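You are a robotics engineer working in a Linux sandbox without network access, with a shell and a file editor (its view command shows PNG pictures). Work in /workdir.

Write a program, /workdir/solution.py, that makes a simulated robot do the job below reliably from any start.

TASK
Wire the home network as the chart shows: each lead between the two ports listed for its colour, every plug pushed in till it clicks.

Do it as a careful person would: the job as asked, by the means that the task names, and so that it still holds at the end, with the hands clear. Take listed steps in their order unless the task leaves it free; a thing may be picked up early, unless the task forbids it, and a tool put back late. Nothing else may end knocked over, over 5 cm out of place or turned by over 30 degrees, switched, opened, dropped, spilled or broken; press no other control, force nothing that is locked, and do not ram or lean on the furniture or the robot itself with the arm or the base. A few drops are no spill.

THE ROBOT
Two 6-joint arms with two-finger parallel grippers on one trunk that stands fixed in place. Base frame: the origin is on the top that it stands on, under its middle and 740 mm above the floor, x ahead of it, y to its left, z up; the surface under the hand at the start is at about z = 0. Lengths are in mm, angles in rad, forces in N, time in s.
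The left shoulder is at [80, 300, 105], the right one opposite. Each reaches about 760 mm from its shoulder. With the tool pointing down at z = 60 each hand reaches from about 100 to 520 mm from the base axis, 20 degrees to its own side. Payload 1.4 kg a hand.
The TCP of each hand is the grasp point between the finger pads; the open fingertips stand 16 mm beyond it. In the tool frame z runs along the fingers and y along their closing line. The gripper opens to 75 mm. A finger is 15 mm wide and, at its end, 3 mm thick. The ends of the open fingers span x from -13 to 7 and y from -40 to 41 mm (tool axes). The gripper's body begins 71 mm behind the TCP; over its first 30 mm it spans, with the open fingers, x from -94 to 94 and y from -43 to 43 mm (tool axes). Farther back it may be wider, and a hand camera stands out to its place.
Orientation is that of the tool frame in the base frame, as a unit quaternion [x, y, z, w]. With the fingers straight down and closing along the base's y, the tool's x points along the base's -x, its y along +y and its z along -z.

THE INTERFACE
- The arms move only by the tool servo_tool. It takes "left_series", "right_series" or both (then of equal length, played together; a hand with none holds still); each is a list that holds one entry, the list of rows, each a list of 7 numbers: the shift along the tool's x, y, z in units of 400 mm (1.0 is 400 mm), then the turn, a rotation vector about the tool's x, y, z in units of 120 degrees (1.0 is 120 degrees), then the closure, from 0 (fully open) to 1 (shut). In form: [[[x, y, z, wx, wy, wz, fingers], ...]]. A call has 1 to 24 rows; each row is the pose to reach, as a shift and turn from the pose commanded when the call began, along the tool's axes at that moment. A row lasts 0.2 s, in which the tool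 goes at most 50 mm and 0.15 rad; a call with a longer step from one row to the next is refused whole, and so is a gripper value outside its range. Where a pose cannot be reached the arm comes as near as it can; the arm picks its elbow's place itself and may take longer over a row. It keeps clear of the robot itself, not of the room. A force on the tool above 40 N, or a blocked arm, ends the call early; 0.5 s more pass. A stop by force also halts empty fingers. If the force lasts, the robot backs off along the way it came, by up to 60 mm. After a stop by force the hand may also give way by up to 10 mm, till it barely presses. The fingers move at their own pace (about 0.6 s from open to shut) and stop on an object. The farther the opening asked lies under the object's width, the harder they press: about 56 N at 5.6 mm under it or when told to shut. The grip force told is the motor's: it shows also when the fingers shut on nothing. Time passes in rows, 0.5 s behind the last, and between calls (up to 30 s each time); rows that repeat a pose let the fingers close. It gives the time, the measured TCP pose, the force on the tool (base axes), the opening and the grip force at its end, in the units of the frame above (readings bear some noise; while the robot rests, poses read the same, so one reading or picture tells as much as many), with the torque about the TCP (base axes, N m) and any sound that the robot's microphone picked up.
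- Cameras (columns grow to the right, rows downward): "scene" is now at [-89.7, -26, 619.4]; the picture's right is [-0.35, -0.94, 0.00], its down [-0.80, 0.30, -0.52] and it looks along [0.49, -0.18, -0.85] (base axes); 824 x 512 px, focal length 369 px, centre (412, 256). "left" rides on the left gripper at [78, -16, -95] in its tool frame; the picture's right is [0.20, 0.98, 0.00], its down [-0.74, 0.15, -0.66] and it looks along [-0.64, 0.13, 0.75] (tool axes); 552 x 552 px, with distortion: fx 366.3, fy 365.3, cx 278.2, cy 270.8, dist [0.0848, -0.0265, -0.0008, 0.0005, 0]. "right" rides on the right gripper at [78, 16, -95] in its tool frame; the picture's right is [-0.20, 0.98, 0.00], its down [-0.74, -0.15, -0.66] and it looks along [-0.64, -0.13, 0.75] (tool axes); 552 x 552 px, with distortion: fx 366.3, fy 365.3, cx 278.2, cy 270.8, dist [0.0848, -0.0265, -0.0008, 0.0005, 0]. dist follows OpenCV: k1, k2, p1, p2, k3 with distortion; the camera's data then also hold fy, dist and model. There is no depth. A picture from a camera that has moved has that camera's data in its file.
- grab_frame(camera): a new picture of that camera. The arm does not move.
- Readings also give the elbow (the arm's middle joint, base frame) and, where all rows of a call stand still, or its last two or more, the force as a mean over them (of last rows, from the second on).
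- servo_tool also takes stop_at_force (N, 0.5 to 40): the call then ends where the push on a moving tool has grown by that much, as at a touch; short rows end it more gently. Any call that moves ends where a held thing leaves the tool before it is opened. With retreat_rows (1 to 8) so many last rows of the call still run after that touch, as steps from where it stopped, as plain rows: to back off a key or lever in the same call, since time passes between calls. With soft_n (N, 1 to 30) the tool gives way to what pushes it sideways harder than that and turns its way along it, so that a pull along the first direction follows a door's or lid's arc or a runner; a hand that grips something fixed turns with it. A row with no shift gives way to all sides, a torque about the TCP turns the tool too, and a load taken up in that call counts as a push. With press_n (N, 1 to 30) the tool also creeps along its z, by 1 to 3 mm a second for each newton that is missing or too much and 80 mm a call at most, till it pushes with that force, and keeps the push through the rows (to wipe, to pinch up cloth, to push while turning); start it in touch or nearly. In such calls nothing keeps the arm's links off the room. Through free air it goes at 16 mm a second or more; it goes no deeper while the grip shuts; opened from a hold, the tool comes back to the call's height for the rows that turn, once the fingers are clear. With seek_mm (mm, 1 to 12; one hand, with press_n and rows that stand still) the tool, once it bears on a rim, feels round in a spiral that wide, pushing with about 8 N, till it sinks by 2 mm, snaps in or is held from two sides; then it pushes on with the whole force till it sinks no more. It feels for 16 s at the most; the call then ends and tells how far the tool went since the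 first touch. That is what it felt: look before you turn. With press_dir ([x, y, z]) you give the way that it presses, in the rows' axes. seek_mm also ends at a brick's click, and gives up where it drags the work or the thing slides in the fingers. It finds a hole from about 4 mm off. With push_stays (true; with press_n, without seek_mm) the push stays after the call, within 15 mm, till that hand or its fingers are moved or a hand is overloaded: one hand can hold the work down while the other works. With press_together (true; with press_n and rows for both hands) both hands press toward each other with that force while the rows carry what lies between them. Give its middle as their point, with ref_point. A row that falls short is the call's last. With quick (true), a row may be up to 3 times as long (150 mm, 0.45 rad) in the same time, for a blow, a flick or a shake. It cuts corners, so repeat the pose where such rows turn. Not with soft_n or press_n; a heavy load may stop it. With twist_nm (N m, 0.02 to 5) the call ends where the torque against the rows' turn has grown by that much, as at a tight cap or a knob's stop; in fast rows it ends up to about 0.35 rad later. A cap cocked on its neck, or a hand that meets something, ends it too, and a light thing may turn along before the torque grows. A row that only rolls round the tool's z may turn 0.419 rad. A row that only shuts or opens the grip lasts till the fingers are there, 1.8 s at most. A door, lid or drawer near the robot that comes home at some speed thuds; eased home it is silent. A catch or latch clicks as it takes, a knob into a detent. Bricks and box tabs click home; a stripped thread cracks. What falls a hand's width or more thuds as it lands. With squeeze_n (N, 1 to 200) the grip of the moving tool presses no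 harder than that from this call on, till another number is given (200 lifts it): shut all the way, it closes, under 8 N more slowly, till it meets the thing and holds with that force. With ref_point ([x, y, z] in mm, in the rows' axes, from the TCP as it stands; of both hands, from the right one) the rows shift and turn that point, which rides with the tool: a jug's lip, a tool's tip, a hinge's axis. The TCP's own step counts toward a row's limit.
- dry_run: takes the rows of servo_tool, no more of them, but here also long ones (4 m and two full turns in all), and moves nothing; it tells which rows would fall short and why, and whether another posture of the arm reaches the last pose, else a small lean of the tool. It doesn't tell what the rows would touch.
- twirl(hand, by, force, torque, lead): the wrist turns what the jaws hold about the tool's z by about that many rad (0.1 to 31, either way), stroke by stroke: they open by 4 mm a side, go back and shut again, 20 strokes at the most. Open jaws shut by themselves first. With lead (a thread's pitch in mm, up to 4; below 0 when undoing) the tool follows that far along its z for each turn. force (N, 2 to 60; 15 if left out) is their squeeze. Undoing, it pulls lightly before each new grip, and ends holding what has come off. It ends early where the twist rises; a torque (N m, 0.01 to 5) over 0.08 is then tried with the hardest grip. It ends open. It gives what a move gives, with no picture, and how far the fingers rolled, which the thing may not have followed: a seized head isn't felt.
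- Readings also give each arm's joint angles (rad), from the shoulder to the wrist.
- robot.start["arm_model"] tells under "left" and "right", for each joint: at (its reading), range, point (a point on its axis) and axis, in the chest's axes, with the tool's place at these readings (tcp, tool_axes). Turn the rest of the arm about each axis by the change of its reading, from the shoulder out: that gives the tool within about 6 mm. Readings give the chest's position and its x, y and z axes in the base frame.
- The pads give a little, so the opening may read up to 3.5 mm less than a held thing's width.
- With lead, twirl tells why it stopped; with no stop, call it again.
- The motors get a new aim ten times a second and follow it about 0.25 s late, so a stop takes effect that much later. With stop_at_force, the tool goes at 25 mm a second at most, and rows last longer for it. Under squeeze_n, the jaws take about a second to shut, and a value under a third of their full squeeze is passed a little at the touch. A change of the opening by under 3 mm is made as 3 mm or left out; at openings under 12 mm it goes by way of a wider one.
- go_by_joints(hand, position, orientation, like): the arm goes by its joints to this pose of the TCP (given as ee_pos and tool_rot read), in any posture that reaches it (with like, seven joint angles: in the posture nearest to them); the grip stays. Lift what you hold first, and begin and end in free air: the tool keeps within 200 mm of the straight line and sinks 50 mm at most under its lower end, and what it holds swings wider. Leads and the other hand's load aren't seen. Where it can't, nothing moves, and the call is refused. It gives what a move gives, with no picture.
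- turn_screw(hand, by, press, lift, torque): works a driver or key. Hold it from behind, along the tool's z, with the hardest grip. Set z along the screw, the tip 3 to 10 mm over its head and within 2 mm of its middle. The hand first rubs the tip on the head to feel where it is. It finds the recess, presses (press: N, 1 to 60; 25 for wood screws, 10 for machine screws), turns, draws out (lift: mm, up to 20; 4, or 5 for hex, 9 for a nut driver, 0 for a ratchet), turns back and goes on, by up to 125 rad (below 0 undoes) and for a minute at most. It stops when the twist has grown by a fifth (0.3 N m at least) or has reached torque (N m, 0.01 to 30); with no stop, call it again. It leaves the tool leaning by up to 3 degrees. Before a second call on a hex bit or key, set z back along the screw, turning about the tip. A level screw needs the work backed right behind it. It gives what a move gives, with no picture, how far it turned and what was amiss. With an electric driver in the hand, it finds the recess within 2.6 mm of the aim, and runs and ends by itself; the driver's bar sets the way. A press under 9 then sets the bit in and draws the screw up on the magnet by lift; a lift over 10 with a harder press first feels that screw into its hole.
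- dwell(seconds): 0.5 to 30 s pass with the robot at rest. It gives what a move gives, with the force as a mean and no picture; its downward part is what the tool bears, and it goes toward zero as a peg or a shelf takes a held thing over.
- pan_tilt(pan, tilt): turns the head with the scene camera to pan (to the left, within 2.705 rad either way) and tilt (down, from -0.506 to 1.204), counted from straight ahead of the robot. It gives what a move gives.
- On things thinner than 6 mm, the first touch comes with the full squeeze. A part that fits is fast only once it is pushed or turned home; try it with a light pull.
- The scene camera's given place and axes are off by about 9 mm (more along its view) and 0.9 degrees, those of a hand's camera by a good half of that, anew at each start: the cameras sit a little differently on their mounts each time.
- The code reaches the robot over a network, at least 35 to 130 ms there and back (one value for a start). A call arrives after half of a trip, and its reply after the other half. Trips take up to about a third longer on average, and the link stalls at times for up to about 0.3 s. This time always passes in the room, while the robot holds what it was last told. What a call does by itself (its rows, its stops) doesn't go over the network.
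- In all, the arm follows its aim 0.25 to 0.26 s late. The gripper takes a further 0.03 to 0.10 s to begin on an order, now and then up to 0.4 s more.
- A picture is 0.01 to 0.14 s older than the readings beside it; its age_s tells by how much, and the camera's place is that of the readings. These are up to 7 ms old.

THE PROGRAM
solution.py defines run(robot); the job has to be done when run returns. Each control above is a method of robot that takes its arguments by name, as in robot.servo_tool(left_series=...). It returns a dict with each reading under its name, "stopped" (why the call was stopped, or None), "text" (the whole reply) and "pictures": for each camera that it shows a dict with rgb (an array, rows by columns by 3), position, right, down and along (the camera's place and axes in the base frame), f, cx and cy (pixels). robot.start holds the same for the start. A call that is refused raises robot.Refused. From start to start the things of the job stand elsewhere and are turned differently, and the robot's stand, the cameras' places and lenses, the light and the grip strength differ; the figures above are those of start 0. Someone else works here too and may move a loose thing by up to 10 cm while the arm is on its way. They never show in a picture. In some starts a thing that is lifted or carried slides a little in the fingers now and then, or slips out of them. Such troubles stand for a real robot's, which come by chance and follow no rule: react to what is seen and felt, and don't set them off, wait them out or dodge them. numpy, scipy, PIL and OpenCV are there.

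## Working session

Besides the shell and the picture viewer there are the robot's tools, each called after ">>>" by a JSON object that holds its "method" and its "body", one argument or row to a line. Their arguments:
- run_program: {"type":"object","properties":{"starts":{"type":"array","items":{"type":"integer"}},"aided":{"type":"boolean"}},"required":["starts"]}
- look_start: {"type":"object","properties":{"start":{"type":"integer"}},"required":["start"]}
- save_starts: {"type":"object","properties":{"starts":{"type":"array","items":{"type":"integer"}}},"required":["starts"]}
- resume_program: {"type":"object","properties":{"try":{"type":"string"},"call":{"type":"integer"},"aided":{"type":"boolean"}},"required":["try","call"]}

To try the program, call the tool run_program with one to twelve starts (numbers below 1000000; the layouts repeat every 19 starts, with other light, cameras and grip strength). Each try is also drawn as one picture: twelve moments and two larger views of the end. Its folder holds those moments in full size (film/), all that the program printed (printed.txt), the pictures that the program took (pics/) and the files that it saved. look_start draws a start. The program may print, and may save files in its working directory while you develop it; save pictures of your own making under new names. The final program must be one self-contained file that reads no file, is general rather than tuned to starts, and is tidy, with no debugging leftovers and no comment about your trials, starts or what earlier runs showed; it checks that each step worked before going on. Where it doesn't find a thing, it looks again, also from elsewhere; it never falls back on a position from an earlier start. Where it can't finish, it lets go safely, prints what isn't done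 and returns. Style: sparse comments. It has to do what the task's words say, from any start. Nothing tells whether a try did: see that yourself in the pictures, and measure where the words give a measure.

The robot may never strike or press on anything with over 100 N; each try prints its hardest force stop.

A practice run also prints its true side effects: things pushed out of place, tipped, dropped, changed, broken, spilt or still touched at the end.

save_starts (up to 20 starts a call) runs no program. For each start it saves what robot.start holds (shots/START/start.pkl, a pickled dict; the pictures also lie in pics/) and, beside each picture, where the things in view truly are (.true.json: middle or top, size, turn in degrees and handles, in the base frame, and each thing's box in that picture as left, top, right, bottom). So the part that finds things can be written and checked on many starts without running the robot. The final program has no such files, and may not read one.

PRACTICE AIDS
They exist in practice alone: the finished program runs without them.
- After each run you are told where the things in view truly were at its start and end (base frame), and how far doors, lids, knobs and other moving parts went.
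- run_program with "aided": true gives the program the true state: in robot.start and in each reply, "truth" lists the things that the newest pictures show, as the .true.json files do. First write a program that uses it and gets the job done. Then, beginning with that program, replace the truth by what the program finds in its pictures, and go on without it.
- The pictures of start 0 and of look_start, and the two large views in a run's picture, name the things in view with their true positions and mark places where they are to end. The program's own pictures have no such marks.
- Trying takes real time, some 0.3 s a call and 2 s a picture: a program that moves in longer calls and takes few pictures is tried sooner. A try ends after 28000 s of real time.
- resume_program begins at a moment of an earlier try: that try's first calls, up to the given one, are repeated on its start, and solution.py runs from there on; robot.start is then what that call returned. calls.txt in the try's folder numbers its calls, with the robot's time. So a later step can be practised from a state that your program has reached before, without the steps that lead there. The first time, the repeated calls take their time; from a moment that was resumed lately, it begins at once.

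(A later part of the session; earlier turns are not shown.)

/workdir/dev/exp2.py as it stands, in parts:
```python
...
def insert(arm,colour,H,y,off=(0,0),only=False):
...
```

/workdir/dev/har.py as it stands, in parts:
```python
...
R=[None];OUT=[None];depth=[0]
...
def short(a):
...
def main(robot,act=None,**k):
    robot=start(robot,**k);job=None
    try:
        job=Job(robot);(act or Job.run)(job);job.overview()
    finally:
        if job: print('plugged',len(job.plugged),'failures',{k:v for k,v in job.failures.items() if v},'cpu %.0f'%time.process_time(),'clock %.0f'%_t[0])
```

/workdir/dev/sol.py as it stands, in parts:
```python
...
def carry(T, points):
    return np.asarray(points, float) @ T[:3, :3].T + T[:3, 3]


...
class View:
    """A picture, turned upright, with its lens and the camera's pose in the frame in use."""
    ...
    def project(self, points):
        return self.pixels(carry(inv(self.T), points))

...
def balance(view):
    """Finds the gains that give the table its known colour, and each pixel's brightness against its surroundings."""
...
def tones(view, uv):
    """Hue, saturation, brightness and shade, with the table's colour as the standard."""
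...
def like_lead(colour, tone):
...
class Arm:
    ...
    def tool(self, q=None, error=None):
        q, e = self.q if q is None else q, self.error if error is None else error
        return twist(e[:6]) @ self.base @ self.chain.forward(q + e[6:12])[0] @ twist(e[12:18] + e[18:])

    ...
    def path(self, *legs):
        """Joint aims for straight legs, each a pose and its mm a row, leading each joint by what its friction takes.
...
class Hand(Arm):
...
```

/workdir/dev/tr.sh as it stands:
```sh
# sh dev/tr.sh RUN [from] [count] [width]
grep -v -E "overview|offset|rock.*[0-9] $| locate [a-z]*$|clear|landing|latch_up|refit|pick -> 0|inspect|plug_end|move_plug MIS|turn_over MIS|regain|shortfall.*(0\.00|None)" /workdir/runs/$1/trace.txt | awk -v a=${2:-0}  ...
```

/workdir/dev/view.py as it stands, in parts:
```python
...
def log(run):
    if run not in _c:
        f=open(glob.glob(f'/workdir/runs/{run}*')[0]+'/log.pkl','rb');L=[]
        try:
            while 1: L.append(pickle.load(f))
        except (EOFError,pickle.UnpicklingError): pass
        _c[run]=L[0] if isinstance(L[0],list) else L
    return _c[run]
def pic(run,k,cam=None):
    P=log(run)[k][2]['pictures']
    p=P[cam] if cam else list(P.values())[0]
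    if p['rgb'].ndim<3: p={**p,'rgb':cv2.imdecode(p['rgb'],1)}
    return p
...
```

View /workdir/v/m.png

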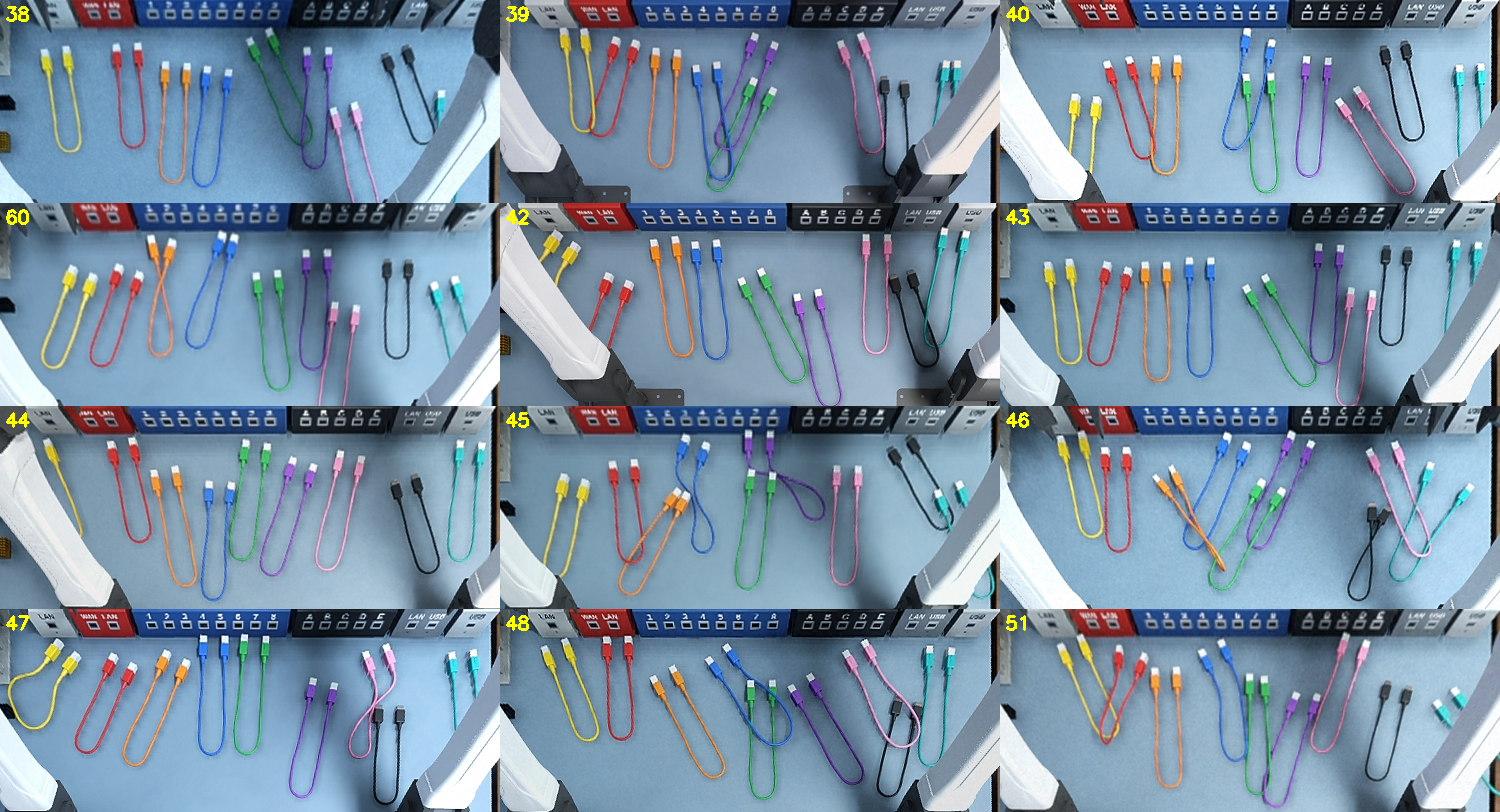

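```bash
cd /workdir && cat dev/trace_.py; grep -n -A12 "landing" runs/034_start47/trace.txt | head -60
```

```text
import pickle,time,sys,glob,numpy as np
np.set_printoptions(precision=2,suppress=True,linewidth=220)
class Handover(BaseException): pass
def entries(run):
    f=open(glob.glob(f'/workdir/runs/{run}*')[0]+'/log.pkl','rb')
    try:
        while 1: yield pickle.load(f)
    except (EOFError,pickle.UnpicklingError): return
def unpack(r):
    import cv2
    if r.get('pictures'): r={**r,'pictures':{c:{**p,'rgb':cv2.imdecode(p['rgb'],1) if p['rgb'].ndim<3 else p['rgb']} for c,p in r['pictures'].items()}}
    return r
class Proxy:
    """replay=(run,n): the first n calls are answered from that run's log; stop=True raises Handover after them."""
    def __init__(s,robot,replay=None,stop=False,out='log.pkl'):
        s._r=robot; s.Refused=robot.Refused if robot else ZeroDivisionError; s.calls=0; s.n=0; s.upto=0; s.stop=stop; s.off=0
        if replay:
            s.src=entries(replay[0]); s.start=next(s.src)[2]; s.upto=replay[1]
        else: s.start=robot.start
        s.f=open(out,'wb'); s.put(('start',None,s.start))
    def put(s,e):
        pickle.dump(e,s.f); s.f.flush(); s.n+=1
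    def __getattr__(s,name):
        def call(**kw):
            if s.calls<s.upto:
                e=next(s.src)
                while e[0] in('plug','note'): e=next(s.src)
                if e[0]!=name: raise SystemExit(f'REPLAY DIVERGED at call {s.calls+1}: {e[0]} vs {name}')
                if e[1]!=kw and not s.off: s.off=1; print('REPLAY ARGS DIFFER at call',s.calls+1)
                s.calls+=1; s.put(e)
                if 'refused' in e[2]: raise s.Refused(e[2]['refused'])
                s.last=unpack(e[2]); return s.last
            if s.stop:
                s.stop=False; print('HANDOVER'); raise Handover()
            s.calls+=1
            try: r=getattr(s._r,name)(**kw)
            except s.Refused as x: s.put((name,kw,{'refused':str(x)})); raise
            s.last=r
            rr={k:v for k,v in r.items() if k not in('truth',)}
            if rr.get('pictures'):
                import cv2
                rr['pictures']={c:{**p,'rgb':cv2.imencode('.png',p['rgb'],[cv2.IMWRITE_PNG_COMPRESSION,1])[1]} for c,p in r['pictures'].items()}
            s.put((name,kw,rr))
            return r
        return call
20: 208   61   landing purple switch 7 <-91.4 -227.3 5.4 | -13 -2 0> -> (<-84.7 -269.8 5.4 | -59 0 0>,True) 
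21- 208   61   pick R purple <-83.2 -187.7 5.7 | -12 -1 1> (0.52,0.00) False ((0,0,0.00),(-2,0,0.20),(2,0,0.20),(4,0,0.40),(6,0,0.60))
22- 212   61    fingers -> (0,0,0.00,24.80,5.46) 
23- 216   61    latch_up -> 3.85 
24- 217   76    shut R -> None w 12.9
25- 220   76    refit R -> 0.83 held <33.6 -0.0 3.8 | 0 0 0>
26- 220   76    latch_up -> 3.85 
27- 220   76   pick -> 0 
28- 222   80   plug_in R switch 7
29- 226   80    refit R -> 0.83 held <33.7 -0.1 3.8 | 0 0 0>
30- 229   80    offset R switch 7 -> [2.82 -0.17 -0.08] 
31- 230   88    rock R switch 7 12 5 2 -> True -182.0
32- 232   88    offset R switch 7 -> [9.06 -0.13 -0.22] 
--
55: 291  132   landing pink switch 6 <-20.3 -321.9 5.4 | 19 -1 -0> -> (<-60.6 -294.0 5.4 | -61 0 0>,True) 
56- 291  132   pick R pink <-33.9 -284.0 6.0 | 19 -1 -2> (0.52,0.00) True ((0,0,0.00),(-2,0,0.20),(2,0,0.20),(4,0,0.40),(6,0,0.60))
57- 295  132    fingers -> (0,0,0.00,24.80,5.46) 
58- 299  132    latch_up -> 3.18 
59- 300  146    shut R -> None w 12.9
60- 303  146    refit R -> 0.90 held <35.8 -0.3 3.7 | -0 -0 -0>
61- 303  146    latch_up -> 2.49 
62- 303  146   pick -> 0 
63- 305  151   plug_in R switch 6
64- 309  151    refit R -> 0.93 held <35.9 -0.3 3.7 | -0 -0 0>
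65- 312  151    offset R switch 6 -> [2.89 -0.54 1.04] 
66- 313  159    rock R switch 6 12 5 2 -> True -172.0
67- 315  159    offset R switch 6 -> [8.78 -0.33 -0.12] 
--
271: 988  644   landing teal switch 8 <-29.6 -485.6 4.9 | 6 -1 -1> -> (<-95.1 -372.4 4.9 | -69 0 0>,True) 
272- 988  644   pick R teal <-34.4 -445.2 5.2 | 7 -2 1> (0.52,0.00) True ((0,0,0.00),(-2,0,0.20),(2,0,0.20),(4,0,0.40),(6,0,0.60))
273- 992  644    fingers -> (0,0,0.00,24.80,5.46) 
274- 997  644    latch_up -> 3.87 
275- 998  658    shut R -> None w 13.3
276-1001  658    refit R -> 0.90 held <35.7 -0.3 3.8 | -0 0 -0>
277-1001  658    latch_up -> 3.57 
278-1001  658   pick -> 0 
279-1003  663   plug_in R switch 8
280-1007  663    refit R -> 0.97 held <35.8 -0.3 3.7 | -0 1 -0>
281-1010  663    offset R switch 8 -> [0.38 -3.70 -2.10] 
282-1013  663    offset R switch 8 -> [0.30 -2.57 -1.28] 
283-1016  663    offset R switch 8 -> [3.26 -0.18 0.16] 
--
292:1042  687   landing black backup USB <-133.9 -303.0 2.8 | 1 2 0> -> (<-157.3 -281.5 2.8 | 94 0 0>,True) 
293-1042  687   pick R black <-130.6 -317.3 3.8 | 10 1 0> (0.52,0.00) True ((0,0,0.00),(-2,0,0.20),(2,0,0.20),(4,0,0.40),(6,0,0.60))
294-1056  687    fingers -> (0,0,-2.25,22.30,1.16) 
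295-1057  698     play -> True SHORT ached as far as the arm can: row 2 (row 2: the arm would meet the robot's body; short by 4.0 mm and 0.0 rad) right joints allow a turn about the tool's z of: [2.443, -2.094] chest position: [0.1, -0.1
296-1058  698     play -> True SHORT ached as far as the arm can: row 1 (row 1: the arm would meet the robot's body; short by 9.0 mm and 0.017 rad) right joints allow a turn about the tool's z of: [2.443, -2.094] chest position: [0.1, -0
297-1058  698    descend -> False LANDED
298-1059  699     play -> True SHORT ached as far as the arm can: row 1 (row 1: the arm would meet the robot's body; short by 27.0 mm and 0.0 rad) right joints allow a turn about the tool's z of: [2.443, -2.094] chest position: [0.1, -0.
299-1060  700     play -> True SHORT ached as far as the arm can: row 1 (row 1: the arm would meet the robot's body; short by 9.0 mm and 0.017 rad) right joints allow a turn about the tool's z of: [2.443, -2.094] chest position: [0.1, -0
300-1060  700    descend -> False LANDED
301-1061  701     play -> True SHORT ached as far as the arm can: row 1 (row 1: the arm would meet the robot's body; short by 23.0 mm and 0.035 rad) right joints allow a turn about the tool's z of: [2.443, -2.094] chest position: [0.1, -
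302-1062  701     play -> True SHORT ached as far as the arm can: row 1 (row 1: the arm would meet the robot's body; short by 9.0 mm and 0.017 rad) right joints allow a turn about the tool's z of: [2.443, -2.094] chest position: [0.1, -0
303-1062  701    descend -> False LANDED
304-1065  701    latch_up -> 0.21 
--
315:1142  709   landing black backup USB <-134.5 -303.2 3.5 | 1 2 0> -> (<-157.9 -281.7 3.5 | 94 0 0>,True) 
316-1142  709   pick R black <-129.8 -317.8 2.8 | 10 1 -1> (0.52,0.00) True ((0,0,0.00),(-2,0,0.20),(2,0,0.20),(4,0,0.40),(6,0,0.60))
317-1146  709    fingers -> (0,0,-2.25,22.30,1.16) 
318-1151  709    latch_up -> 0.42 
```

```bash
cd /workdir && for d in runs/034_*; do echo "${d##*start}: SHORT $(grep -c SHORT $d/trace.txt) STOP $(grep -c STOP $d/trace.txt) LANDED $(grep -c LANDED $d/trace.txt) landed-after-short $(grep -B1 LANDED $d/trace.txt | grep -c SHORT) landed-after-stop $(grep -B1 LANDED $d/trace.txt | grep -c STOP) $(grep -o 'heard [a-z, ]*' $d/trace.txt | sort | uniq -c | tr '\n' ' ')"; done; cat runs/034_*/trace.txt | grep -o -E "\(row [0-9]+: [^;]*;" | sed -E 's/row [0-9]+//' | sort | uniq -c; cat runs/034_*/trace.txt | grep -o "STOP.*" | cut -c1-90| sed -E 's/[0-9.]+/N/g' | sort | uniq -c
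```

```text
38: SHORT 0 STOP 0 LANDED 0 landed-after-short 0 landed-after-stop 0 
39: SHORT 63 STOP 0 LANDED 179 landed-after-short 7 landed-after-stop 0       2 heard thud 
40: SHORT 5 STOP 51 LANDED 155 landed-after-short 0 landed-after-stop 7       1 heard pop 
42: SHORT 116 STOP 1 LANDED 61 landed-after-short 18 landed-after-stop 0       1 heard pop 
43: SHORT 9 STOP 0 LANDED 57 landed-after-short 4 landed-after-stop 0 
44: SHORT 4 STOP 2 LANDED 3 landed-after-short 0 landed-after-stop 0 
45: SHORT 1 STOP 2 LANDED 22 landed-after-short 0 landed-after-stop 0 
46: SHORT 9 STOP 4 LANDED 56 landed-after-short 4 landed-after-stop 0       1 heard pop       1 heard thud 
47: SHORT 14 STOP 5 LANDED 104 landed-after-short 6 landed-after-stop 0 
48: SHORT 7 STOP 0 LANDED 133 landed-after-short 0 landed-after-stop 0 
51: SHORT 5 STOP 0 LANDED 35 landed-after-short 1 landed-after-stop 0       1 heard thud 
60: SHORT 1 STOP 0 LANDED 13 landed-after-short 0 landed-after-stop 0       1 heard thud 
     15 (: joint 4 at its end (1 is at the shoulder);
      3 (: joint 4, 6 at its end (1 is at the shoulder);
      1 (: joint 6 at its end (1 is at the shoulder);
      4 (: the arm can't take that pose from this posture;
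     15 (: the arm would meet the other arm;
    196 (: the arm would meet the robot's body;
      1 STOP stopped in row N (left hand): the arm was blocked; the commanded pose is now the meas
      3 STOP stopped in row N (left hand): the force on the tool passed its limit at N N (the rea
      1 STOP stopped in row N (right hand): the arm was blocked; the commanded pose is now the me
      7 STOP stopped in row N (right hand): the force on the tool passed its limit at N N (the r
     50 STOP stopped in row N (right hand): the force on the tool passed its limit at N N (the re
      2 STOP stopped in row N (right hand): the held thing left the tool; the commanded pose is n
      1 STOP stopped in row N (right hand): the held thing left the tool; the commanded pose is no
```

```bash
cd /workdir && sh dev/tr.sh 034_start45 750 22; cd dev; python3 view.py 034_start45 4 0.68 754-775 850-875 919-940 | head
```

```text
 754 300 locate -> (<-173 -149 6 | 41 -1 -0>,<-124 -242 10 | 13 -1 9>) 
 754 300 pick R pink <-173 -149 6 | 41 -1 -0>  False ((0,0,0.00),(-2,0,0.20),(2,0,0.20),(4,0,0.40),(6,0,0.60))
 758 300 fingers -> (0,0,0.00,24.80,5.46) 
 759 312 LANDED
 761 318 LANDED
 767 325 shut R w 12.6
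 772 330 plug_in R switch 6
 789 348 rock R switch 6 12 5 2 -> True -202.0
 792 353 rock R switch 6 18 11.00 3 4 -> True -314.0
 793 357 rock R switch 6 24 11.00 3 7 -> True -404 snap
 801 361 locate -> (<-152 -254 6 | -61 -3 5>) 
 801 361 pick R pink <-152 -254 6 | -61 -3 5>  False ((0,0,0.00),(-2,0,0.20),(2,0,0.20),(4,0,0.40),(6,0,0.60))
 813 361 fingers -> (0,0,-3.00,18.80,-0.27) 
 813 361 pick MISHAP no room for the fingers
 813 361 move_plug pink <-152 -254 6 | -61 -3 5> None <-45 -312 6 | -35 0 0>
 816 361 pick R pink <-152 -254 6 | -61 -3 5>  False ANY
 828 361 fingers -> (0,5,0.00,24.80,5.46) 
 834 389 shut R w 12.9
 840 392 lay R <-44 -312 6 | -35 0 0>
 850 398 locate -> (<-50 -321 1 | -52 7 -0>) 
 850 398 pick R pink <-50 -321 1 | -52 7 -0>  True ((0,0,0.00),(-2,0,0.20),(2,0,0.20),(4,0,0.40),(6,0,0.60))
 861 398 fingers -> (0,0,-2.25,20.30,1.16) 
```

View /workdir/v/m.png

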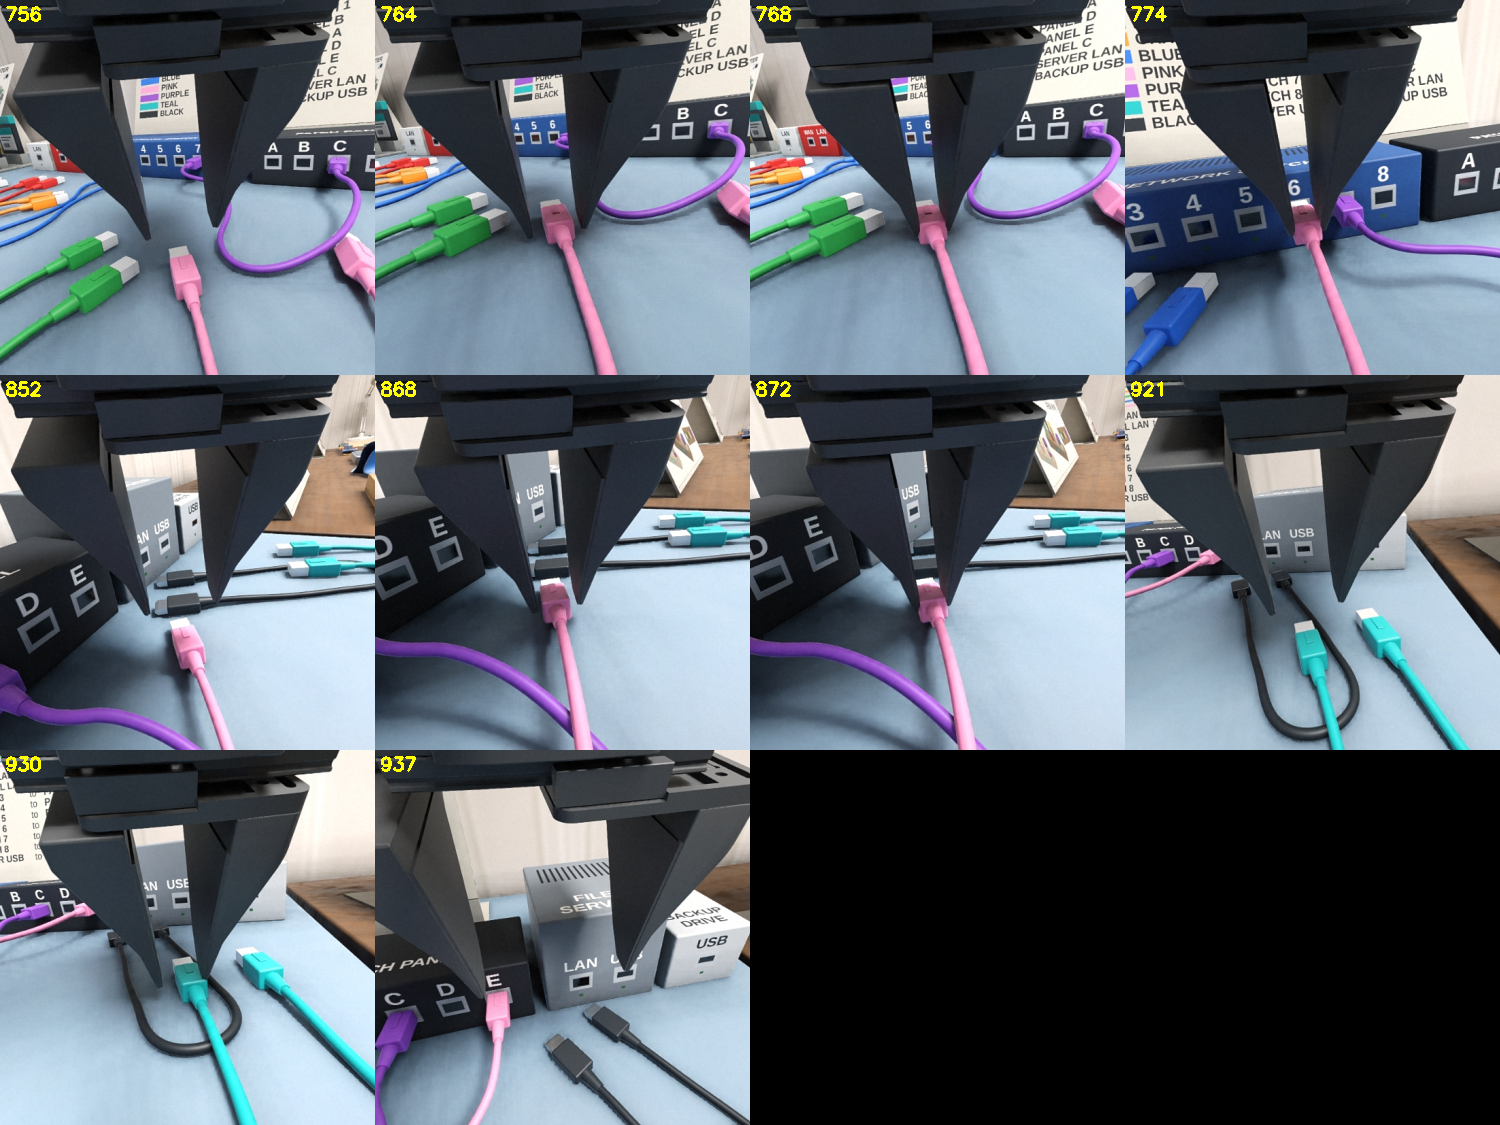

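```bash
cd /workdir && cp dev/sol.py dev/sol034.py && mkdir -p tmp && cat > dev/rp.py <<'E'
# python3 rp.py RUN ncalls : offline replay with the code of run 034, printing descents
import sys,os,importlib
sys.path.insert(0,'/workdir/dev')
sys.modules['sol']=importlib.import_module('sol034')
import har
from har import *
os.makedirs('/workdir/tmp/'+sys.argv[1],exist_ok=True);os.chdir('/workdir/tmp/'+sys.argv[1])
H=Hand.hover;D=Hand.descend
def hover(s,c,p,h):
    v,q=H(s,c,p,h);s.dbg=(R[0].n-1,c,short(q),v.placed,'tool err %.1f'%(v.tool[2,3]-s.tool()[2,3]));return v,q
def descend(s,g,c):
    r=D(s,g,c);tip=lambda T:carry(T,(5,0,16))[2]
    print(s.side[0],*s.dbg,'want %.1f got %.1f'%(tip(g),tip(s.tool())),'lag',np.round((s.aim-s.q)*1000),'F',np.round(R[0].last[s.side+'_ft_force']),'' if r else 'LANDED',flush=True);return r
Hand.hover=hover;Hand.descend=descend
try: har.main(None,replay=(sys.argv[1],int(sys.argv[2])),stop=True,out='/dev/null')
except (Handover,StopIteration): pass
E
(python3 dev/rp.py 034_start45 620 > tmp/45.txt 2>&1 &  python3 dev/rp.py 034_start46 500 > tmp/46.txt 2>&1; wait); cat tmp/45.txt tmp/46.txt
```

```text
r 176 green <-79.3 -112.3 6.1 | -9 -1 -0> True tool err -0.2 want -0.3 got 0.5 lag [ -1.  19.  14. -21.  15.  14.] F [-0.  0.  6.] 
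r 247 pink <-65.2 -230.9 5.7 | -1 -1 0> True tool err -0.0 want -0.8 got 0.7 lag [  1.  22.  19. -35.  -7.  -8.] F [-3.  0.  9.] 
r 295 purple <-1.6 -106.6 5.8 | -1 -2 -0> True tool err -0.1 want -1.0 got 5.9 lag [ -1.  28.  20. -54.  17.   9.] F [1. 2. 8.] LANDED
r 295 purple <-1.6 -106.6 5.8 | -1 -2 -0> True tool err -0.1 want -1.0 got 7.0 lag [ -2.  27.  25. -57.  21.  10.] F [ 0.  2. 10.] LANDED
r 295 purple <-1.6 -106.6 5.8 | -1 -2 -0> True tool err -0.1 want -1.0 got 7.3 lag [ -3.  33.  17. -46.   2.  -1.] F [-1.  0.  8.] LANDED
r 355 purple <-96.3 -148.7 5.9 | -29 -2 -1> True tool err -0.1 want -0.8 got 0.6 lag [ -6.  19.  17. -25. -15.  -7.] F [-1.  1.  8.] 
r 466 purple <-220.5 -312.3 7.8 | -136 3 0> True tool err 0.2 want 8.0 got 6.0 lag [  3.   8.  12. -17. -10. -10.] F [-1. -0.  4.] 
r 501 purple <-84.9 -245.7 5.4 | -89 -2 -1> True tool err 0.0 want -1.6 got 0.9 lag [  1.  20.  20. -22.  -4.  -3.] F [0. 0. 6.] 
r 715 pink <-140.4 -223.7 6.3 | 21 -0 1> True tool err 0.1 want 0.1 got 5.2 lag [ -6.  21.  36. -52.  -3.  -3.] F [ 1. -2.  3.] 
r 758 pink <-174.4 -149.9 7.1 | 41 -1 0> True tool err 0.0 want 0.6 got 6.2 lag [-11.  26.  35. -52. -20. -19.] F [-1.  1.  2.] LANDED
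r 758 pink <-174.4 -149.9 7.1 | 41 -1 0> True tool err 0.0 want 0.6 got 6.2 lag [ -8.  24.  36. -52. -19. -20.] F [ 0. -1.  3.] LANDED
r 758 pink <-174.4 -149.9 7.1 | 41 -1 0> True tool err 0.0 want 0.6 got 5.3 lag [ -6.  25.  31. -46. -16. -12.] F [-0.  1.  3.] 
r 828 pink <-153.4 -256.3 5.9 | -56 -10 -16> True tool err -0.0 want 0.0 got 5.5 lag [ -2.  21.  32. -49.  -3. -20.] F [-0. -0.  2.] 
r 861 pink <-51.8 -321.7 2.3 | -50 8 -1> True tool err -0.2 want 0.5 got 7.8 lag [  1.  28.  32. -41.  -5.   0.] F [0. 0. 2.] LANDED
r 861 pink <-51.8 -321.7 2.3 | -50 8 -1> True tool err -0.2 want 0.5 got 7.3 lag [ -1.  26.  33. -46. -13. -20.] F [-1.  1.  2.] LANDED
r 861 pink <-51.8 -321.7 2.3 | -50 8 -1> True tool err -0.2 want 0.5 got 9.0 lag [ -9.  28.  37. -52.  -2. -12.] F [-1.  1.  3.] LANDED
r 923 teal <-111.8 -418.1 6.3 | 21 0 0> True tool err -0.0 want 0.5 got 7.5 lag [ -3.  32.  31. -38. -16. -16.] F [-0.  1.  2.] LANDED
r 923 teal <-111.8 -418.1 6.3 | 21 0 0> True tool err -0.0 want 0.5 got 7.0 lag [ -8.  28.  33. -43. -16. -17.] F [1. 1. 2.] LANDED
r 923 teal <-111.8 -418.1 6.3 | 21 0 0> True tool err -0.0 want 0.5 got 12.7 lag [ -6.  45.  46. -79. -14. -15.] F [-3.  0. 11.] LANDED
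r 975 teal <-104.1 -417.7 5.8 | 21 1 0> True tool err -0.0 want 0.4 got 6.6 lag [ -0.  32.  29. -50. -12. -10.] F [0. 1. 2.] LANDED
r 975 teal <-104.1 -417.7 5.8 | 21 1 0> True tool err -0.0 want 0.4 got 7.8 lag [-10.  32.  33. -46. -19. -20.] F [0. 0. 2.] LANDED
r 975 teal <-104.1 -417.7 5.8 | 21 1 0> True tool err -0.0 want 0.4 got 5.6 lag [ -4.  31.  22. -26. -13. -14.] F [ 0. -0.  3.] 
r 1034 black <-12.2 -374.2 3.5 | -10 1 -1> True tool err -0.2 want -0.5 got 5.7 lag [-10.  31.  26. -42. -16. -15.] F [0. 1. 3.] LANDED
r 1034 black <-12.2 -374.2 3.5 | -10 1 -1> True tool err -0.2 want -0.5 got 6.6 lag [ -6.  31.  30. -48. -12. -15.] F [-1.  2.  3.] LANDED
r 1034 black <-12.2 -374.2 3.5 | -10 1 -1> True tool err -0.2 want -0.5 got 6.0 lag [ -1.  32.  25. -44. -13. -15.] F [-1.  0.  2.] LANDED
r 1102 black <-1.1 -339.2 3.2 | 11 -0 -0> True tool err -0.1 want -1.2 got 7.7 lag [ -8.  47.  17. -45. -12.  -9.] F [-6.  0. 12.] LANDED
r 1102 black <-1.1 -339.2 3.2 | 11 -0 -0> True tool err -0.1 want -1.2 got 8.6 lag [  5.  48.  20. -48.   1.   4.] F [-6.  0. 12.] LANDED
r 1102 black <-1.1 -339.2 3.2 | 11 -0 -0> True tool err -0.1 want -1.2 got 6.3 lag [ -3.  42.  20. -50.  -2.   2.] F [-6.  1. 11.] LANDED
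r 1154 teal <-185.4 -355.1 7.3 | -87 -2 0> False tool err -0.0 want 0.5 got 1.9 lag [ -8.  17.  19. -30.  14. -13.] F [1. 0. 3.] 
r 1209 blue <-23.4 11.7 5.8 | -20 -1 1> True tool err -0.2 want -0.3 got 3.3 lag [-13.  29.   3. -10. -14. -15.] F [-0.  1.  2.] 
r 1317 blue <-109.5 -120.5 5.7 | 37 2 1> True tool err 0.0 want 0.8 got 1.4 lag [-15.  24.  11. -26. -13. -19.] F [-1.  1.  4.] 
r 1450 blue <-59.2 -115.1 20.8 | 33 -11 -7> True tool err -0.1 want 9.1 got 12.8 lag [ -8.  34.   9. -24.  -4.  -3.] F [-1. -2.  4.] 
r 1496 blue <-78.4 6.0 14.1 | 58 1 9> True tool err -0.2 want 8.7 got 11.4 lag [ -7.  31.   2. -14.  -8.  -6.] F [-1.  1.  2.] 
l 1552 blue <-66.3 21.8 0.6 | 55 -6 -20> True tool err -0.1 want -8.2 got -0.1 lag [ -1.  18.  43. -58. -15.  -9.] F [ 3. -2. 10.] LANDED
l 1552 blue <-66.3 21.8 0.6 | 55 -6 -20> True tool err -0.1 want -8.2 got -0.2 lag [  3.  17.  44. -45.  -1.  -6.] F [ 3. -2. 10.] LANDED
l 1552 blue <-66.3 21.8 0.6 | 55 -6 -20> True tool err -0.1 want -8.2 got -0.2 lag [ -2.  20.  40. -51.  -3. -11.] F [ 2. -2. 10.] LANDED
r 1610 blue <-85.9 -3.5 18.0 | 58 -0 1> True tool err -0.1 want 12.1 got 14.5 lag [ -5.  28.   8. -24.  -2.  -4.] F [0. 0. 3.] 
r 1662 blue <-79.9 6.6 15.1 | 60 -8 13> True tool err -0.1 want 5.3 got 7.7 lag [ -4.  30.   4. -18.   9.   8.] F [0. 0. 3.] 
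r 1713 blue <-72.2 -0.8 16.0 | 54 -2 6> True tool err -0.1 want 9.1 got 10.9 lag [ -5.  26.   8. -24. -10.  -2.] F [-0.  1.  2.] 
r 1769 blue <-71.1 -2.3 6.3 | 47 22 -2> True tool err -0.1 want 10.5 got 13.5 lag [ 2. 34. -5. -5. 10.  9.] F [ 0. -0.  3.] 
r 1817 blue <-69.3 2.9 13.4 | 52 0 9> True tool err -0.2 want 7.6 got 9.9 lag [  2.  27.   8. -19.   7.  11.] F [ 0. -1.  1.] 
HANDOVER
plugged 9 failures {'blue': 8, 'purple': 1, 'teal': 1, 'black': 1} cpu 47 clock 1140
r 154 green <-107.6 -131.0 4.5 | -32 0 -0> True tool err -0.4 want -0.9 got -0.3 lag [-6. 21.  8. -8. -2. -9.] F [-2.  1.  2.] 
l 204 green <-106.6 -88.6 6.7 | -25 1 -17> True tool err -0.1 want 1.1 got 1.6 lag [ -1.  21.   8. -13.  -1.   8.] F [-0. -0.  3.] 
r 250 purple <-3.3 -149.8 5.1 | -27 -3 -0> True tool err -0.2 want -2.1 got 0.2 lag [ -5.  24.   8. -17.  13. -10.] F [-1.  1.  4.] 
r 285 purple <-19.9 -181.4 5.0 | -22 -2 0> True tool err -0.0 want -2.0 got 0.2 lag [ -1.  16.  22. -30.  13.  12.] F [-0.  2.  4.] 
l 330 blue <-24.4 -64.6 6.0 | -25 -1 -2> True tool err -0.3 want -0.2 got 0.9 lag [ -1.  22.   7. -11.   8.  10.] F [-1.  0.  2.] 
r 373 pink <-35.8 -290.5 5.4 | 26 -1 -0> True tool err 0.1 want -1.4 got 0.3 lag [  1.  20.  20. -34.  11.  12.] F [-1. -1.  7.] 
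r 417 pink <-6.4 -340.4 2.5 | -31 -5 -5> True tool err -0.0 want -5.9 got -0.2 lag [ -5.  25.  28. -45. -10.  -8.] F [-1.  2.  9.] LANDED
r 417 pink <-6.4 -340.4 2.5 | -31 -5 -5> True tool err -0.0 want -5.9 got -0.0 lag [ -7.  26.  28. -44.  -7. -10.] F [-1.  2.  9.] LANDED
r 417 pink <-6.4 -340.4 2.5 | -31 -5 -5> True tool err -0.0 want -5.9 got 0.2 lag [ -2.  30.  24. -46.  -5.  -9.] F [-2.  1.  8.] LANDED
r 493 pink <-5.7 -303.8 -1.7 | -36 4 -3> True tool err -0.1 want -5.8 got 0.0 lag [ -5.  34.  11. -29.  -0.  -4.] F [-0.  2.  8.] LANDED
r 493 pink <-5.7 -303.8 -1.7 | -36 4 -3> True tool err -0.1 want -5.8 got -0.2 lag [ -3.  29.  19. -37. -13.   0.] F [1. 2. 8.] LANDED
r 493 pink <-5.7 -303.8 -1.7 | -36 4 -3> True tool err -0.1 want -5.8 got -0.2 lag [ -2.  29.  18. -37.  -8.  -4.] F [1. 2. 8.] LANDED
r 568 pink <-17.3 -272.1 2.3 | -26 7 -1> True tool err -0.0 want -1.8 got 28.5 lag [ -5.  65.  48. -84.  32.   1.] F [ 2.  1. 16.] LANDED
r 568 pink <-17.3 -272.1 2.3 | -26 7 -1> True tool err -0.0 want -1.8 got 28.3 lag [ -8.  65.  49. -79.  32.   3.] F [ 0.  2. 16.] LANDED
r 568 pink <-17.3 -272.1 2.3 | -26 7 -1> True tool err -0.0 want -1.8 got 28.3 lag [  1.  68.  43. -83.  25.  17.] F [ 3.  1. 16.] LANDED
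r 619 pink <-11.7 -276.3 -2.2 | -26 7 -1> True tool err -0.1 want -5.2 got -0.3 lag [ -2.  28.  15. -32.   2.  -3.] F [-2.  1.  6.] 
r 693 pink <-15.3 -298.9 0.2 | -36 5 0> True tool err -0.1 want -3.2 got 0.1 lag [ -5.  28.   9. -18.  -6. -11.] F [0. 2. 7.] 
r 764 pink <-1.7 -288.3 -2.2 | -29 6 -1> True tool err -0.1 want -5.2 got 1.4 lag [ -3.  34.  13. -32.  -2. -13.] F [-2. -0.  4.] LANDED
r 764 pink <-1.7 -288.3 -2.2 | -29 6 -1> True tool err -0.1 want -5.2 got -0.1 lag [ -6.  30.  13. -31.  -4.  14.] F [-1.  1.  6.] 
r 840 pink <-15.6 -295.0 0.0 | -34 3 -1> True tool err -0.0 want -4.2 got -0.0 lag [ -4.  25.  18. -32. -14.  -5.] F [-0.  2.  7.] 
r 878 pink <-45.7 -312.9 1.3 | -45 3 0> True tool err -0.1 want -2.9 got -0.1 lag [ -4.  24.  15. -26. -15.  -6.] F [-0.  2.  7.] 
r 927 teal <-73.2 -341.4 1.0 | -51 -1 -4> True tool err -0.0 want -5.3 got 0.1 lag [ -4.  23.  28. -34. -15.  -7.] F [1. 3. 7.] 
r 964 teal <-78.9 -336.3 3.8 | -61 -2 -5> True tool err -0.0 want -2.9 got 0.0 lag [ -2.  22.  18. -27. -14.  -1.] F [1. 1. 5.] 
r 994 teal <-136.0 -296.9 5.1 | 15 -1 1> True tool err -0.1 want -1.5 got 0.2 lag [  1.  17.  29. -52. -13.  11.] F [-3.  0. 10.] 
HANDOVER
plugged 5 failures {'pink': 6, 'black': 2} cpu 51 clock 814
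```

```bash
cd /workdir && grep -n SHORT runs/034_start45/trace.txt | cut -c1-260; cat dev/ov2.py; cd dev; python3 - <<'E'
from view import *
L=log('034_start45')
for k,e in enumerate(L):
    if e[0]=='servo_tool' and 'short' in e[2].get('text',''):
        print(k,len(list(e[1].values())[0][0]),e[2]['stopped'],list(e[2].keys()));print(e[2]['text'][:1500])
E
```

```text
122: 716  289      play -> True SHORT hed as far as the arm can: row 11 (row 11: the arm would meet the robot's body; short by 7.0 mm and 0.0 rad) right joints allow a turn about the tool's z of: [2.094, -2.443] chest position: [0.0, 0.2,
from view import *
import sys
from sol import *
def overlay(run,k,zoom=None,size=None):
    L=log(run)
    while L[k][0]!='grab_frame':k-=1
    v=View(pic(run,k));im=img(run,k).copy();S=3
    notes=[e[2] for e in L if e[0]=='note' and e[1]==k];plugs=[e[2] for e in L if e[0]=='plug' and e[1]==k]
    im=cv2.resize(im,None,fx=S,fy=S,interpolation=cv2.INTER_CUBIC)
    def dots(P,c):
        for u in v.project(P):
            if np.all(np.abs(u)<2000): cv2.circle(im,tuple(np.round((u+.5)*S-.5).astype(int)),1,c,-1)
    c=None
    for n in notes[:1]:
        v.T=n['T'];dots(ROW_EDGES[:,:3],(0,255,0))
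        if n['held'] is not None and not plugs:
            P=v.T@inv(n['mount'])@n['held'];c=v.project(carry(P,[(-15,0,0)]))[0]
            col=[e[2]['colour'] for e in L[:k] if e[0]=='plug'][-1];dots(carry(P,plug_outline(shape_of(col),inv(v.T)@P)[:,:3]),(0,255,255))
        dots(carry(v.T@inv(n['mount']),finger_outline(n['width'])[:,:3]),(255,0,255))
    for p in plugs:
        v.T=p['T'];dots(carry(p['P'],plug_outline(shape_of(p['colour']),inv(v.T)@p['P'])[:,:3]),(0,0,255) if p['colour'] not in('red','orange') else (255,255,0));c=v.project(carry(p['P'],[(-15,0,0)]))[0]
    if zoom and c is not None:
        x,y=np.clip(np.round(c-zoom/2).astype(int),0,552-zoom)*S;im=im[y:y+zoom*S,x:x+zoom*S]
    return cv2.resize(im,(size,size),interpolation=cv2.INTER_AREA)
if __name__=='__main__':
    run,cols,zoom,size=sys.argv[1],int(sys.argv[2]),int(sys.argv[3]),int(sys.argv[4]);ks=sys.argv[5:]
    tile([overlay(*((a.split(':')[0],int(a.split(':')[1])) if ':' in a else (run,int(a))),zoom,size) for a in ks],cols,labels=ks)
716 13 None ['stopped', 'text', 'clock', 'left_ee_pos', 'left_tool_rot', 'left_ft_force', 'left_ft_torque', 'left_width', 'left_gripper_force', 'left_joint angles', 'left_elbow', 'right_ee_pos', 'right_tool_rot', 'right_ft_force', 'right_ft_torque', 'right_width', 'right_gripper_force', 'right_joint angles', 'right_elbow', 'right hand out of reach, approached as far as the arm can', "right joints allow a turn about the tool's z of", 'chest position', 'chest axes', 'head pan, tilt', 'pictures']
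clock: 289.2
left_ee_pos: [288.5, 340.1, 150.2]
left_tool_rot: [-0.012, 0.997, 0.01, 0.08]
left_ft_force: [0.5, -1.3, -2.9]
left_ft_torque: [0.03, -0.06, 0.02]
left_width: 75.0
left_gripper_force: 0.1
left_joint angles: [-0.152, -0.131, 0.0, 1.833, 1.278, 1.567, -0.127]
left_elbow: [46.1, 297.9, 366.9]
right_ee_pos: [238.6, -202.0, 21.3]
right_tool_rot: [-0.177, 0.949, 0.039, 0.258]
right_ft_force: [1.3, -1.6, 2.9]
right_ft_torque: [-0.03, 0.1, 0.06]
right_width: 16.8
right_gripper_force: 0.0
right_joint angles: [0.559, -0.546, 0.0, 2.677, 0.494, 1.681, 0.161]
right_elbow: [-39.1, -362.1, 331.1]
right hand out of reach, approached as far as the arm can: row 11 (row 11: the arm would meet the robot's body; short by 7.0 mm and 0.0 rad)
right joints allow a turn about the tool's z of: [2.094, -2.443]
chest position: [0.0, 0.2, 104.8]
chest axes: [[1.0, 0.0, 0.0], [0.0, 1.0, 0.0], [0.0, 0.0, 1.0]]
head pan, tilt: [0.0, 0.949]
```

```bash
cd /workdir && sh dev/tr.sh 034_start46 410 26; cd dev; python3 ov2.py 034_start46 4 2.3 160 415-470 2>&1 | tail -3
```

```text
 413 247 locate -> (<-13 -334 7 | -32 -3 2>) 
 413 247 pick R pink <-13 -334 7 | -32 -3 2>  True ((0,0,0.00),(-2,0,0.20),(2,0,0.20),(4,0,0.40),(6,0,0.60))
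 417 247 fingers -> (2,0,0.00,17.80,2.12) 
 419 261 LANDED
 421 266 LANDED
 423 271 LANDED
 427 273 shut R w 13.2
 432 277 plug_in R panel E
 440 286 rock R panel E 12 5 2 -> True -242.0
 443 290 rock R panel E 18 11.00 3 4 -> True -388.0
 444 294 rock R panel E 24 11.00 3 7 -> True -458.0
 445 299 rock R panel E 24 11.00 3 11 -> True -471.0
 446 301 push_home R panel E pink 0.77
 452 309 shut R w 0.0
 455 313 push_home MISHAP the plug slipped
 455 313 plug_in MISHAP the plug slipped
 482 313 locate -> (<-10 -297 2 | -38 4 0>) 
 482 313 pick R pink <-10 -297 2 | -38 4 0>  False ((0,0,0.00),(-2,0,0.20),(2,0,0.20),(4,0,0.40),(6,0,0.60))
 493 313 fingers -> (0,0,0.00,24.80,5.46) 
 495 338 LANDED
 497 343 LANDED
 499 348 LANDED
 503 350 shut R w 13.2
 508 354 plug_in R panel E
 516 363 rock R panel E 12 5 2 -> True -228.0
 519 367 rock R panel E 18 11.00 3 4 -> True -374.0
    run,cols,zoom,size=sys.argv[1],int(sys.argv[2]),int(sys.argv[3]),int(sys.argv[4]);ks=sys.argv[5:]
                                                    ~~~^^^^^^^^^^^^^
ValueError: invalid literal for int() with base 10: '2.3'
```

```bash
cd /workdir/dev; python3 ov2.py 034_start46 4 180 370 417 426 430 436 439 442 449 454 493 502 506 512
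```

```text
(no output)
```

View /workdir/v/m.png

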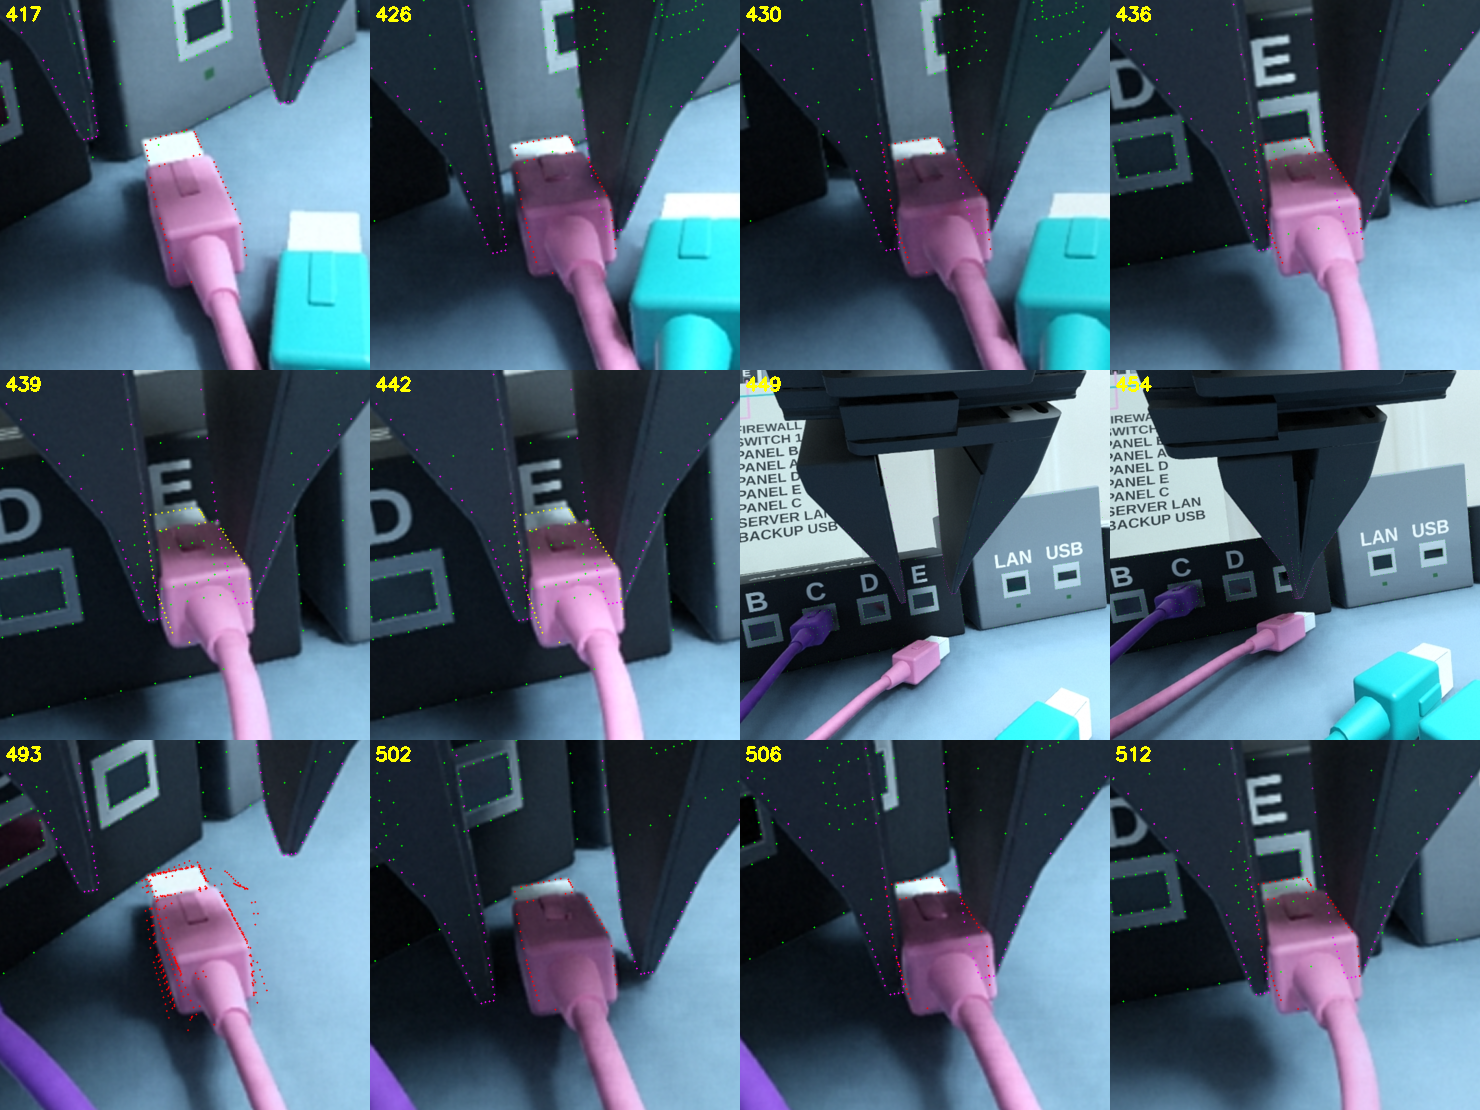

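```bash
cd /workdir/dev; cat hov.py mk.py | head -70; python3 - <<'E'
from view import *
from sol import *
np.set_printoptions(precision=2,suppress=True,linewidth=200)
run='034_start46';L=log(run)
for k in (417,436):
    while L[k][0]!='grab_frame':k-=1
    v=View(pic(run,k));p=[e[2] for e in L if e[0]=='plug' and e[1]==k][-1];v.T=p['T'];balance(v)
    uv=v.project(carry(p['P'],[(-28,7,-4)]))[0]+np.c_[np.arange(-7,8),np.zeros(15)]
    t=tones(v,uv[None])
    print(k,v.gain);print(np.round(t[0]));print(t[1]);print(np.round(t[2]));print(like_lead('pink',t))
E
```

```text
# refit hover pictures: python3 hov.py RUN[:k]...
from view import *
from sol import *
import sol,re
from har import short
def hovers(run):
    L=log(run)
    for l in open(glob.glob(f'/workdir/runs/{run}*')[0]+'/trace.txt'):
        w=l.split()
        if w[2]=='pick' and w[3] in('L','R'):
            n=[float(x) for x in re.search(r'<(.*?)>',l).group(1).replace('|','').split()]
            note=next((e for e in L[int(w[0]):int(w[0])+8] if e[0]=='note' and e[1]!='scene' and e[1]>int(w[0])),None)
            if note is None: continue
            k=note[1];v=View(pic(run,k));v.T=note[2]['T'];hide_fingers(v,note[2]['mount'],note[2]['width']);balance(v)
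            yield k,w[4],shift(*n[:3])@turn(*np.array(n[3:])*DEG),v
def draw(v,c,P,good=None,half=70,size=280):
    im=np.clip(v.rgb[:,:,::-1],0,255).astype(np.uint8);ctr=v.project(middle_of(P)[None])[0];x,y=np.clip(np.round(ctr-half).astype(int),0,552-2*half)
    im=cv2.resize(im[y:y+2*half,x:x+2*half],(size,size),interpolation=cv2.INTER_CUBIC);s=size/2/half
    T=inv(v.T)@P
    for u in v.pixels(carry(T,plug_outline(shape_of(c),T)[:,:3])): cv2.circle(im,tuple(np.round((u-(x,y)+.5)*s).astype(int)),1,(0,255,0),-1)
    return im
if __name__=='__main__':
  ims=[];lab=[]
  for a in sys.argv[1:]:
    run,*ks=a.split(':')
    for k,c,P,v in hovers(run):
        if ks and str(k) not in ks: continue
        A,_,g=fit_plug(v,c,P,P,LYING,(6,)+FINE,18);B,h=fit_lying(v,c,P)
        if ks or not np.allclose(A,B) or g.mean()<0.55:
            print(run,k,c,short(A),short(g),short(B),short(h));ims.append(draw(v,c,B));lab.append(f'{run[9:]}:{k}')
  if ims: tile(ims[:24],6,labels=lab)
from view import *
from sol import *
class Fake:
    Refused=ZeroDivisionError
def hands(run):
    L=log(run);r=Fake();r.start=L[0][2];base=next(e[2]['base'] for e in L if e[0]=='note' and e[1]=='scene')
    return [Hand(r,s,base,{}) for s in('left','right')]
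415 [0.83 0.78 0.79]
[[223. 233. 256. 270. 278. 288. 296. 302. 304. 307. 309. 309. 309. 309. 312.]]
[[0.46 0.44 0.34 0.28 0.3  0.35 0.4  0.41 0.4  0.39 0.38 0.4  0.4  0.41 0.41]]
[[ 34.  33.  52.  85.  96.  89.  87.  94. 103. 113. 116. 116. 116. 115. 116.]]
[[0.   0.   0.   0.   0.   0.   0.   0.   0.34 0.91 1.   1.   1.   1.   1.  ]]
434 [0.94 0.87 0.86]
[[209. 214. 224. 241. 264. 281. 292. 300. 306. 310. 313. 314. 315. 315. 315.]]
[[0.44 0.42 0.4  0.34 0.3  0.25 0.28 0.33 0.35 0.35 0.35 0.35 0.34 0.36 0.36]]
[[ 47.  46.  46.  48.  73. 113. 123. 119. 135. 154. 166. 174. 177. 173. 168.]]
[[0.   0.   0.   0.   0.   0.   0.   0.   0.71 1.   1.   1.   1.   1.   1.  ]]
```

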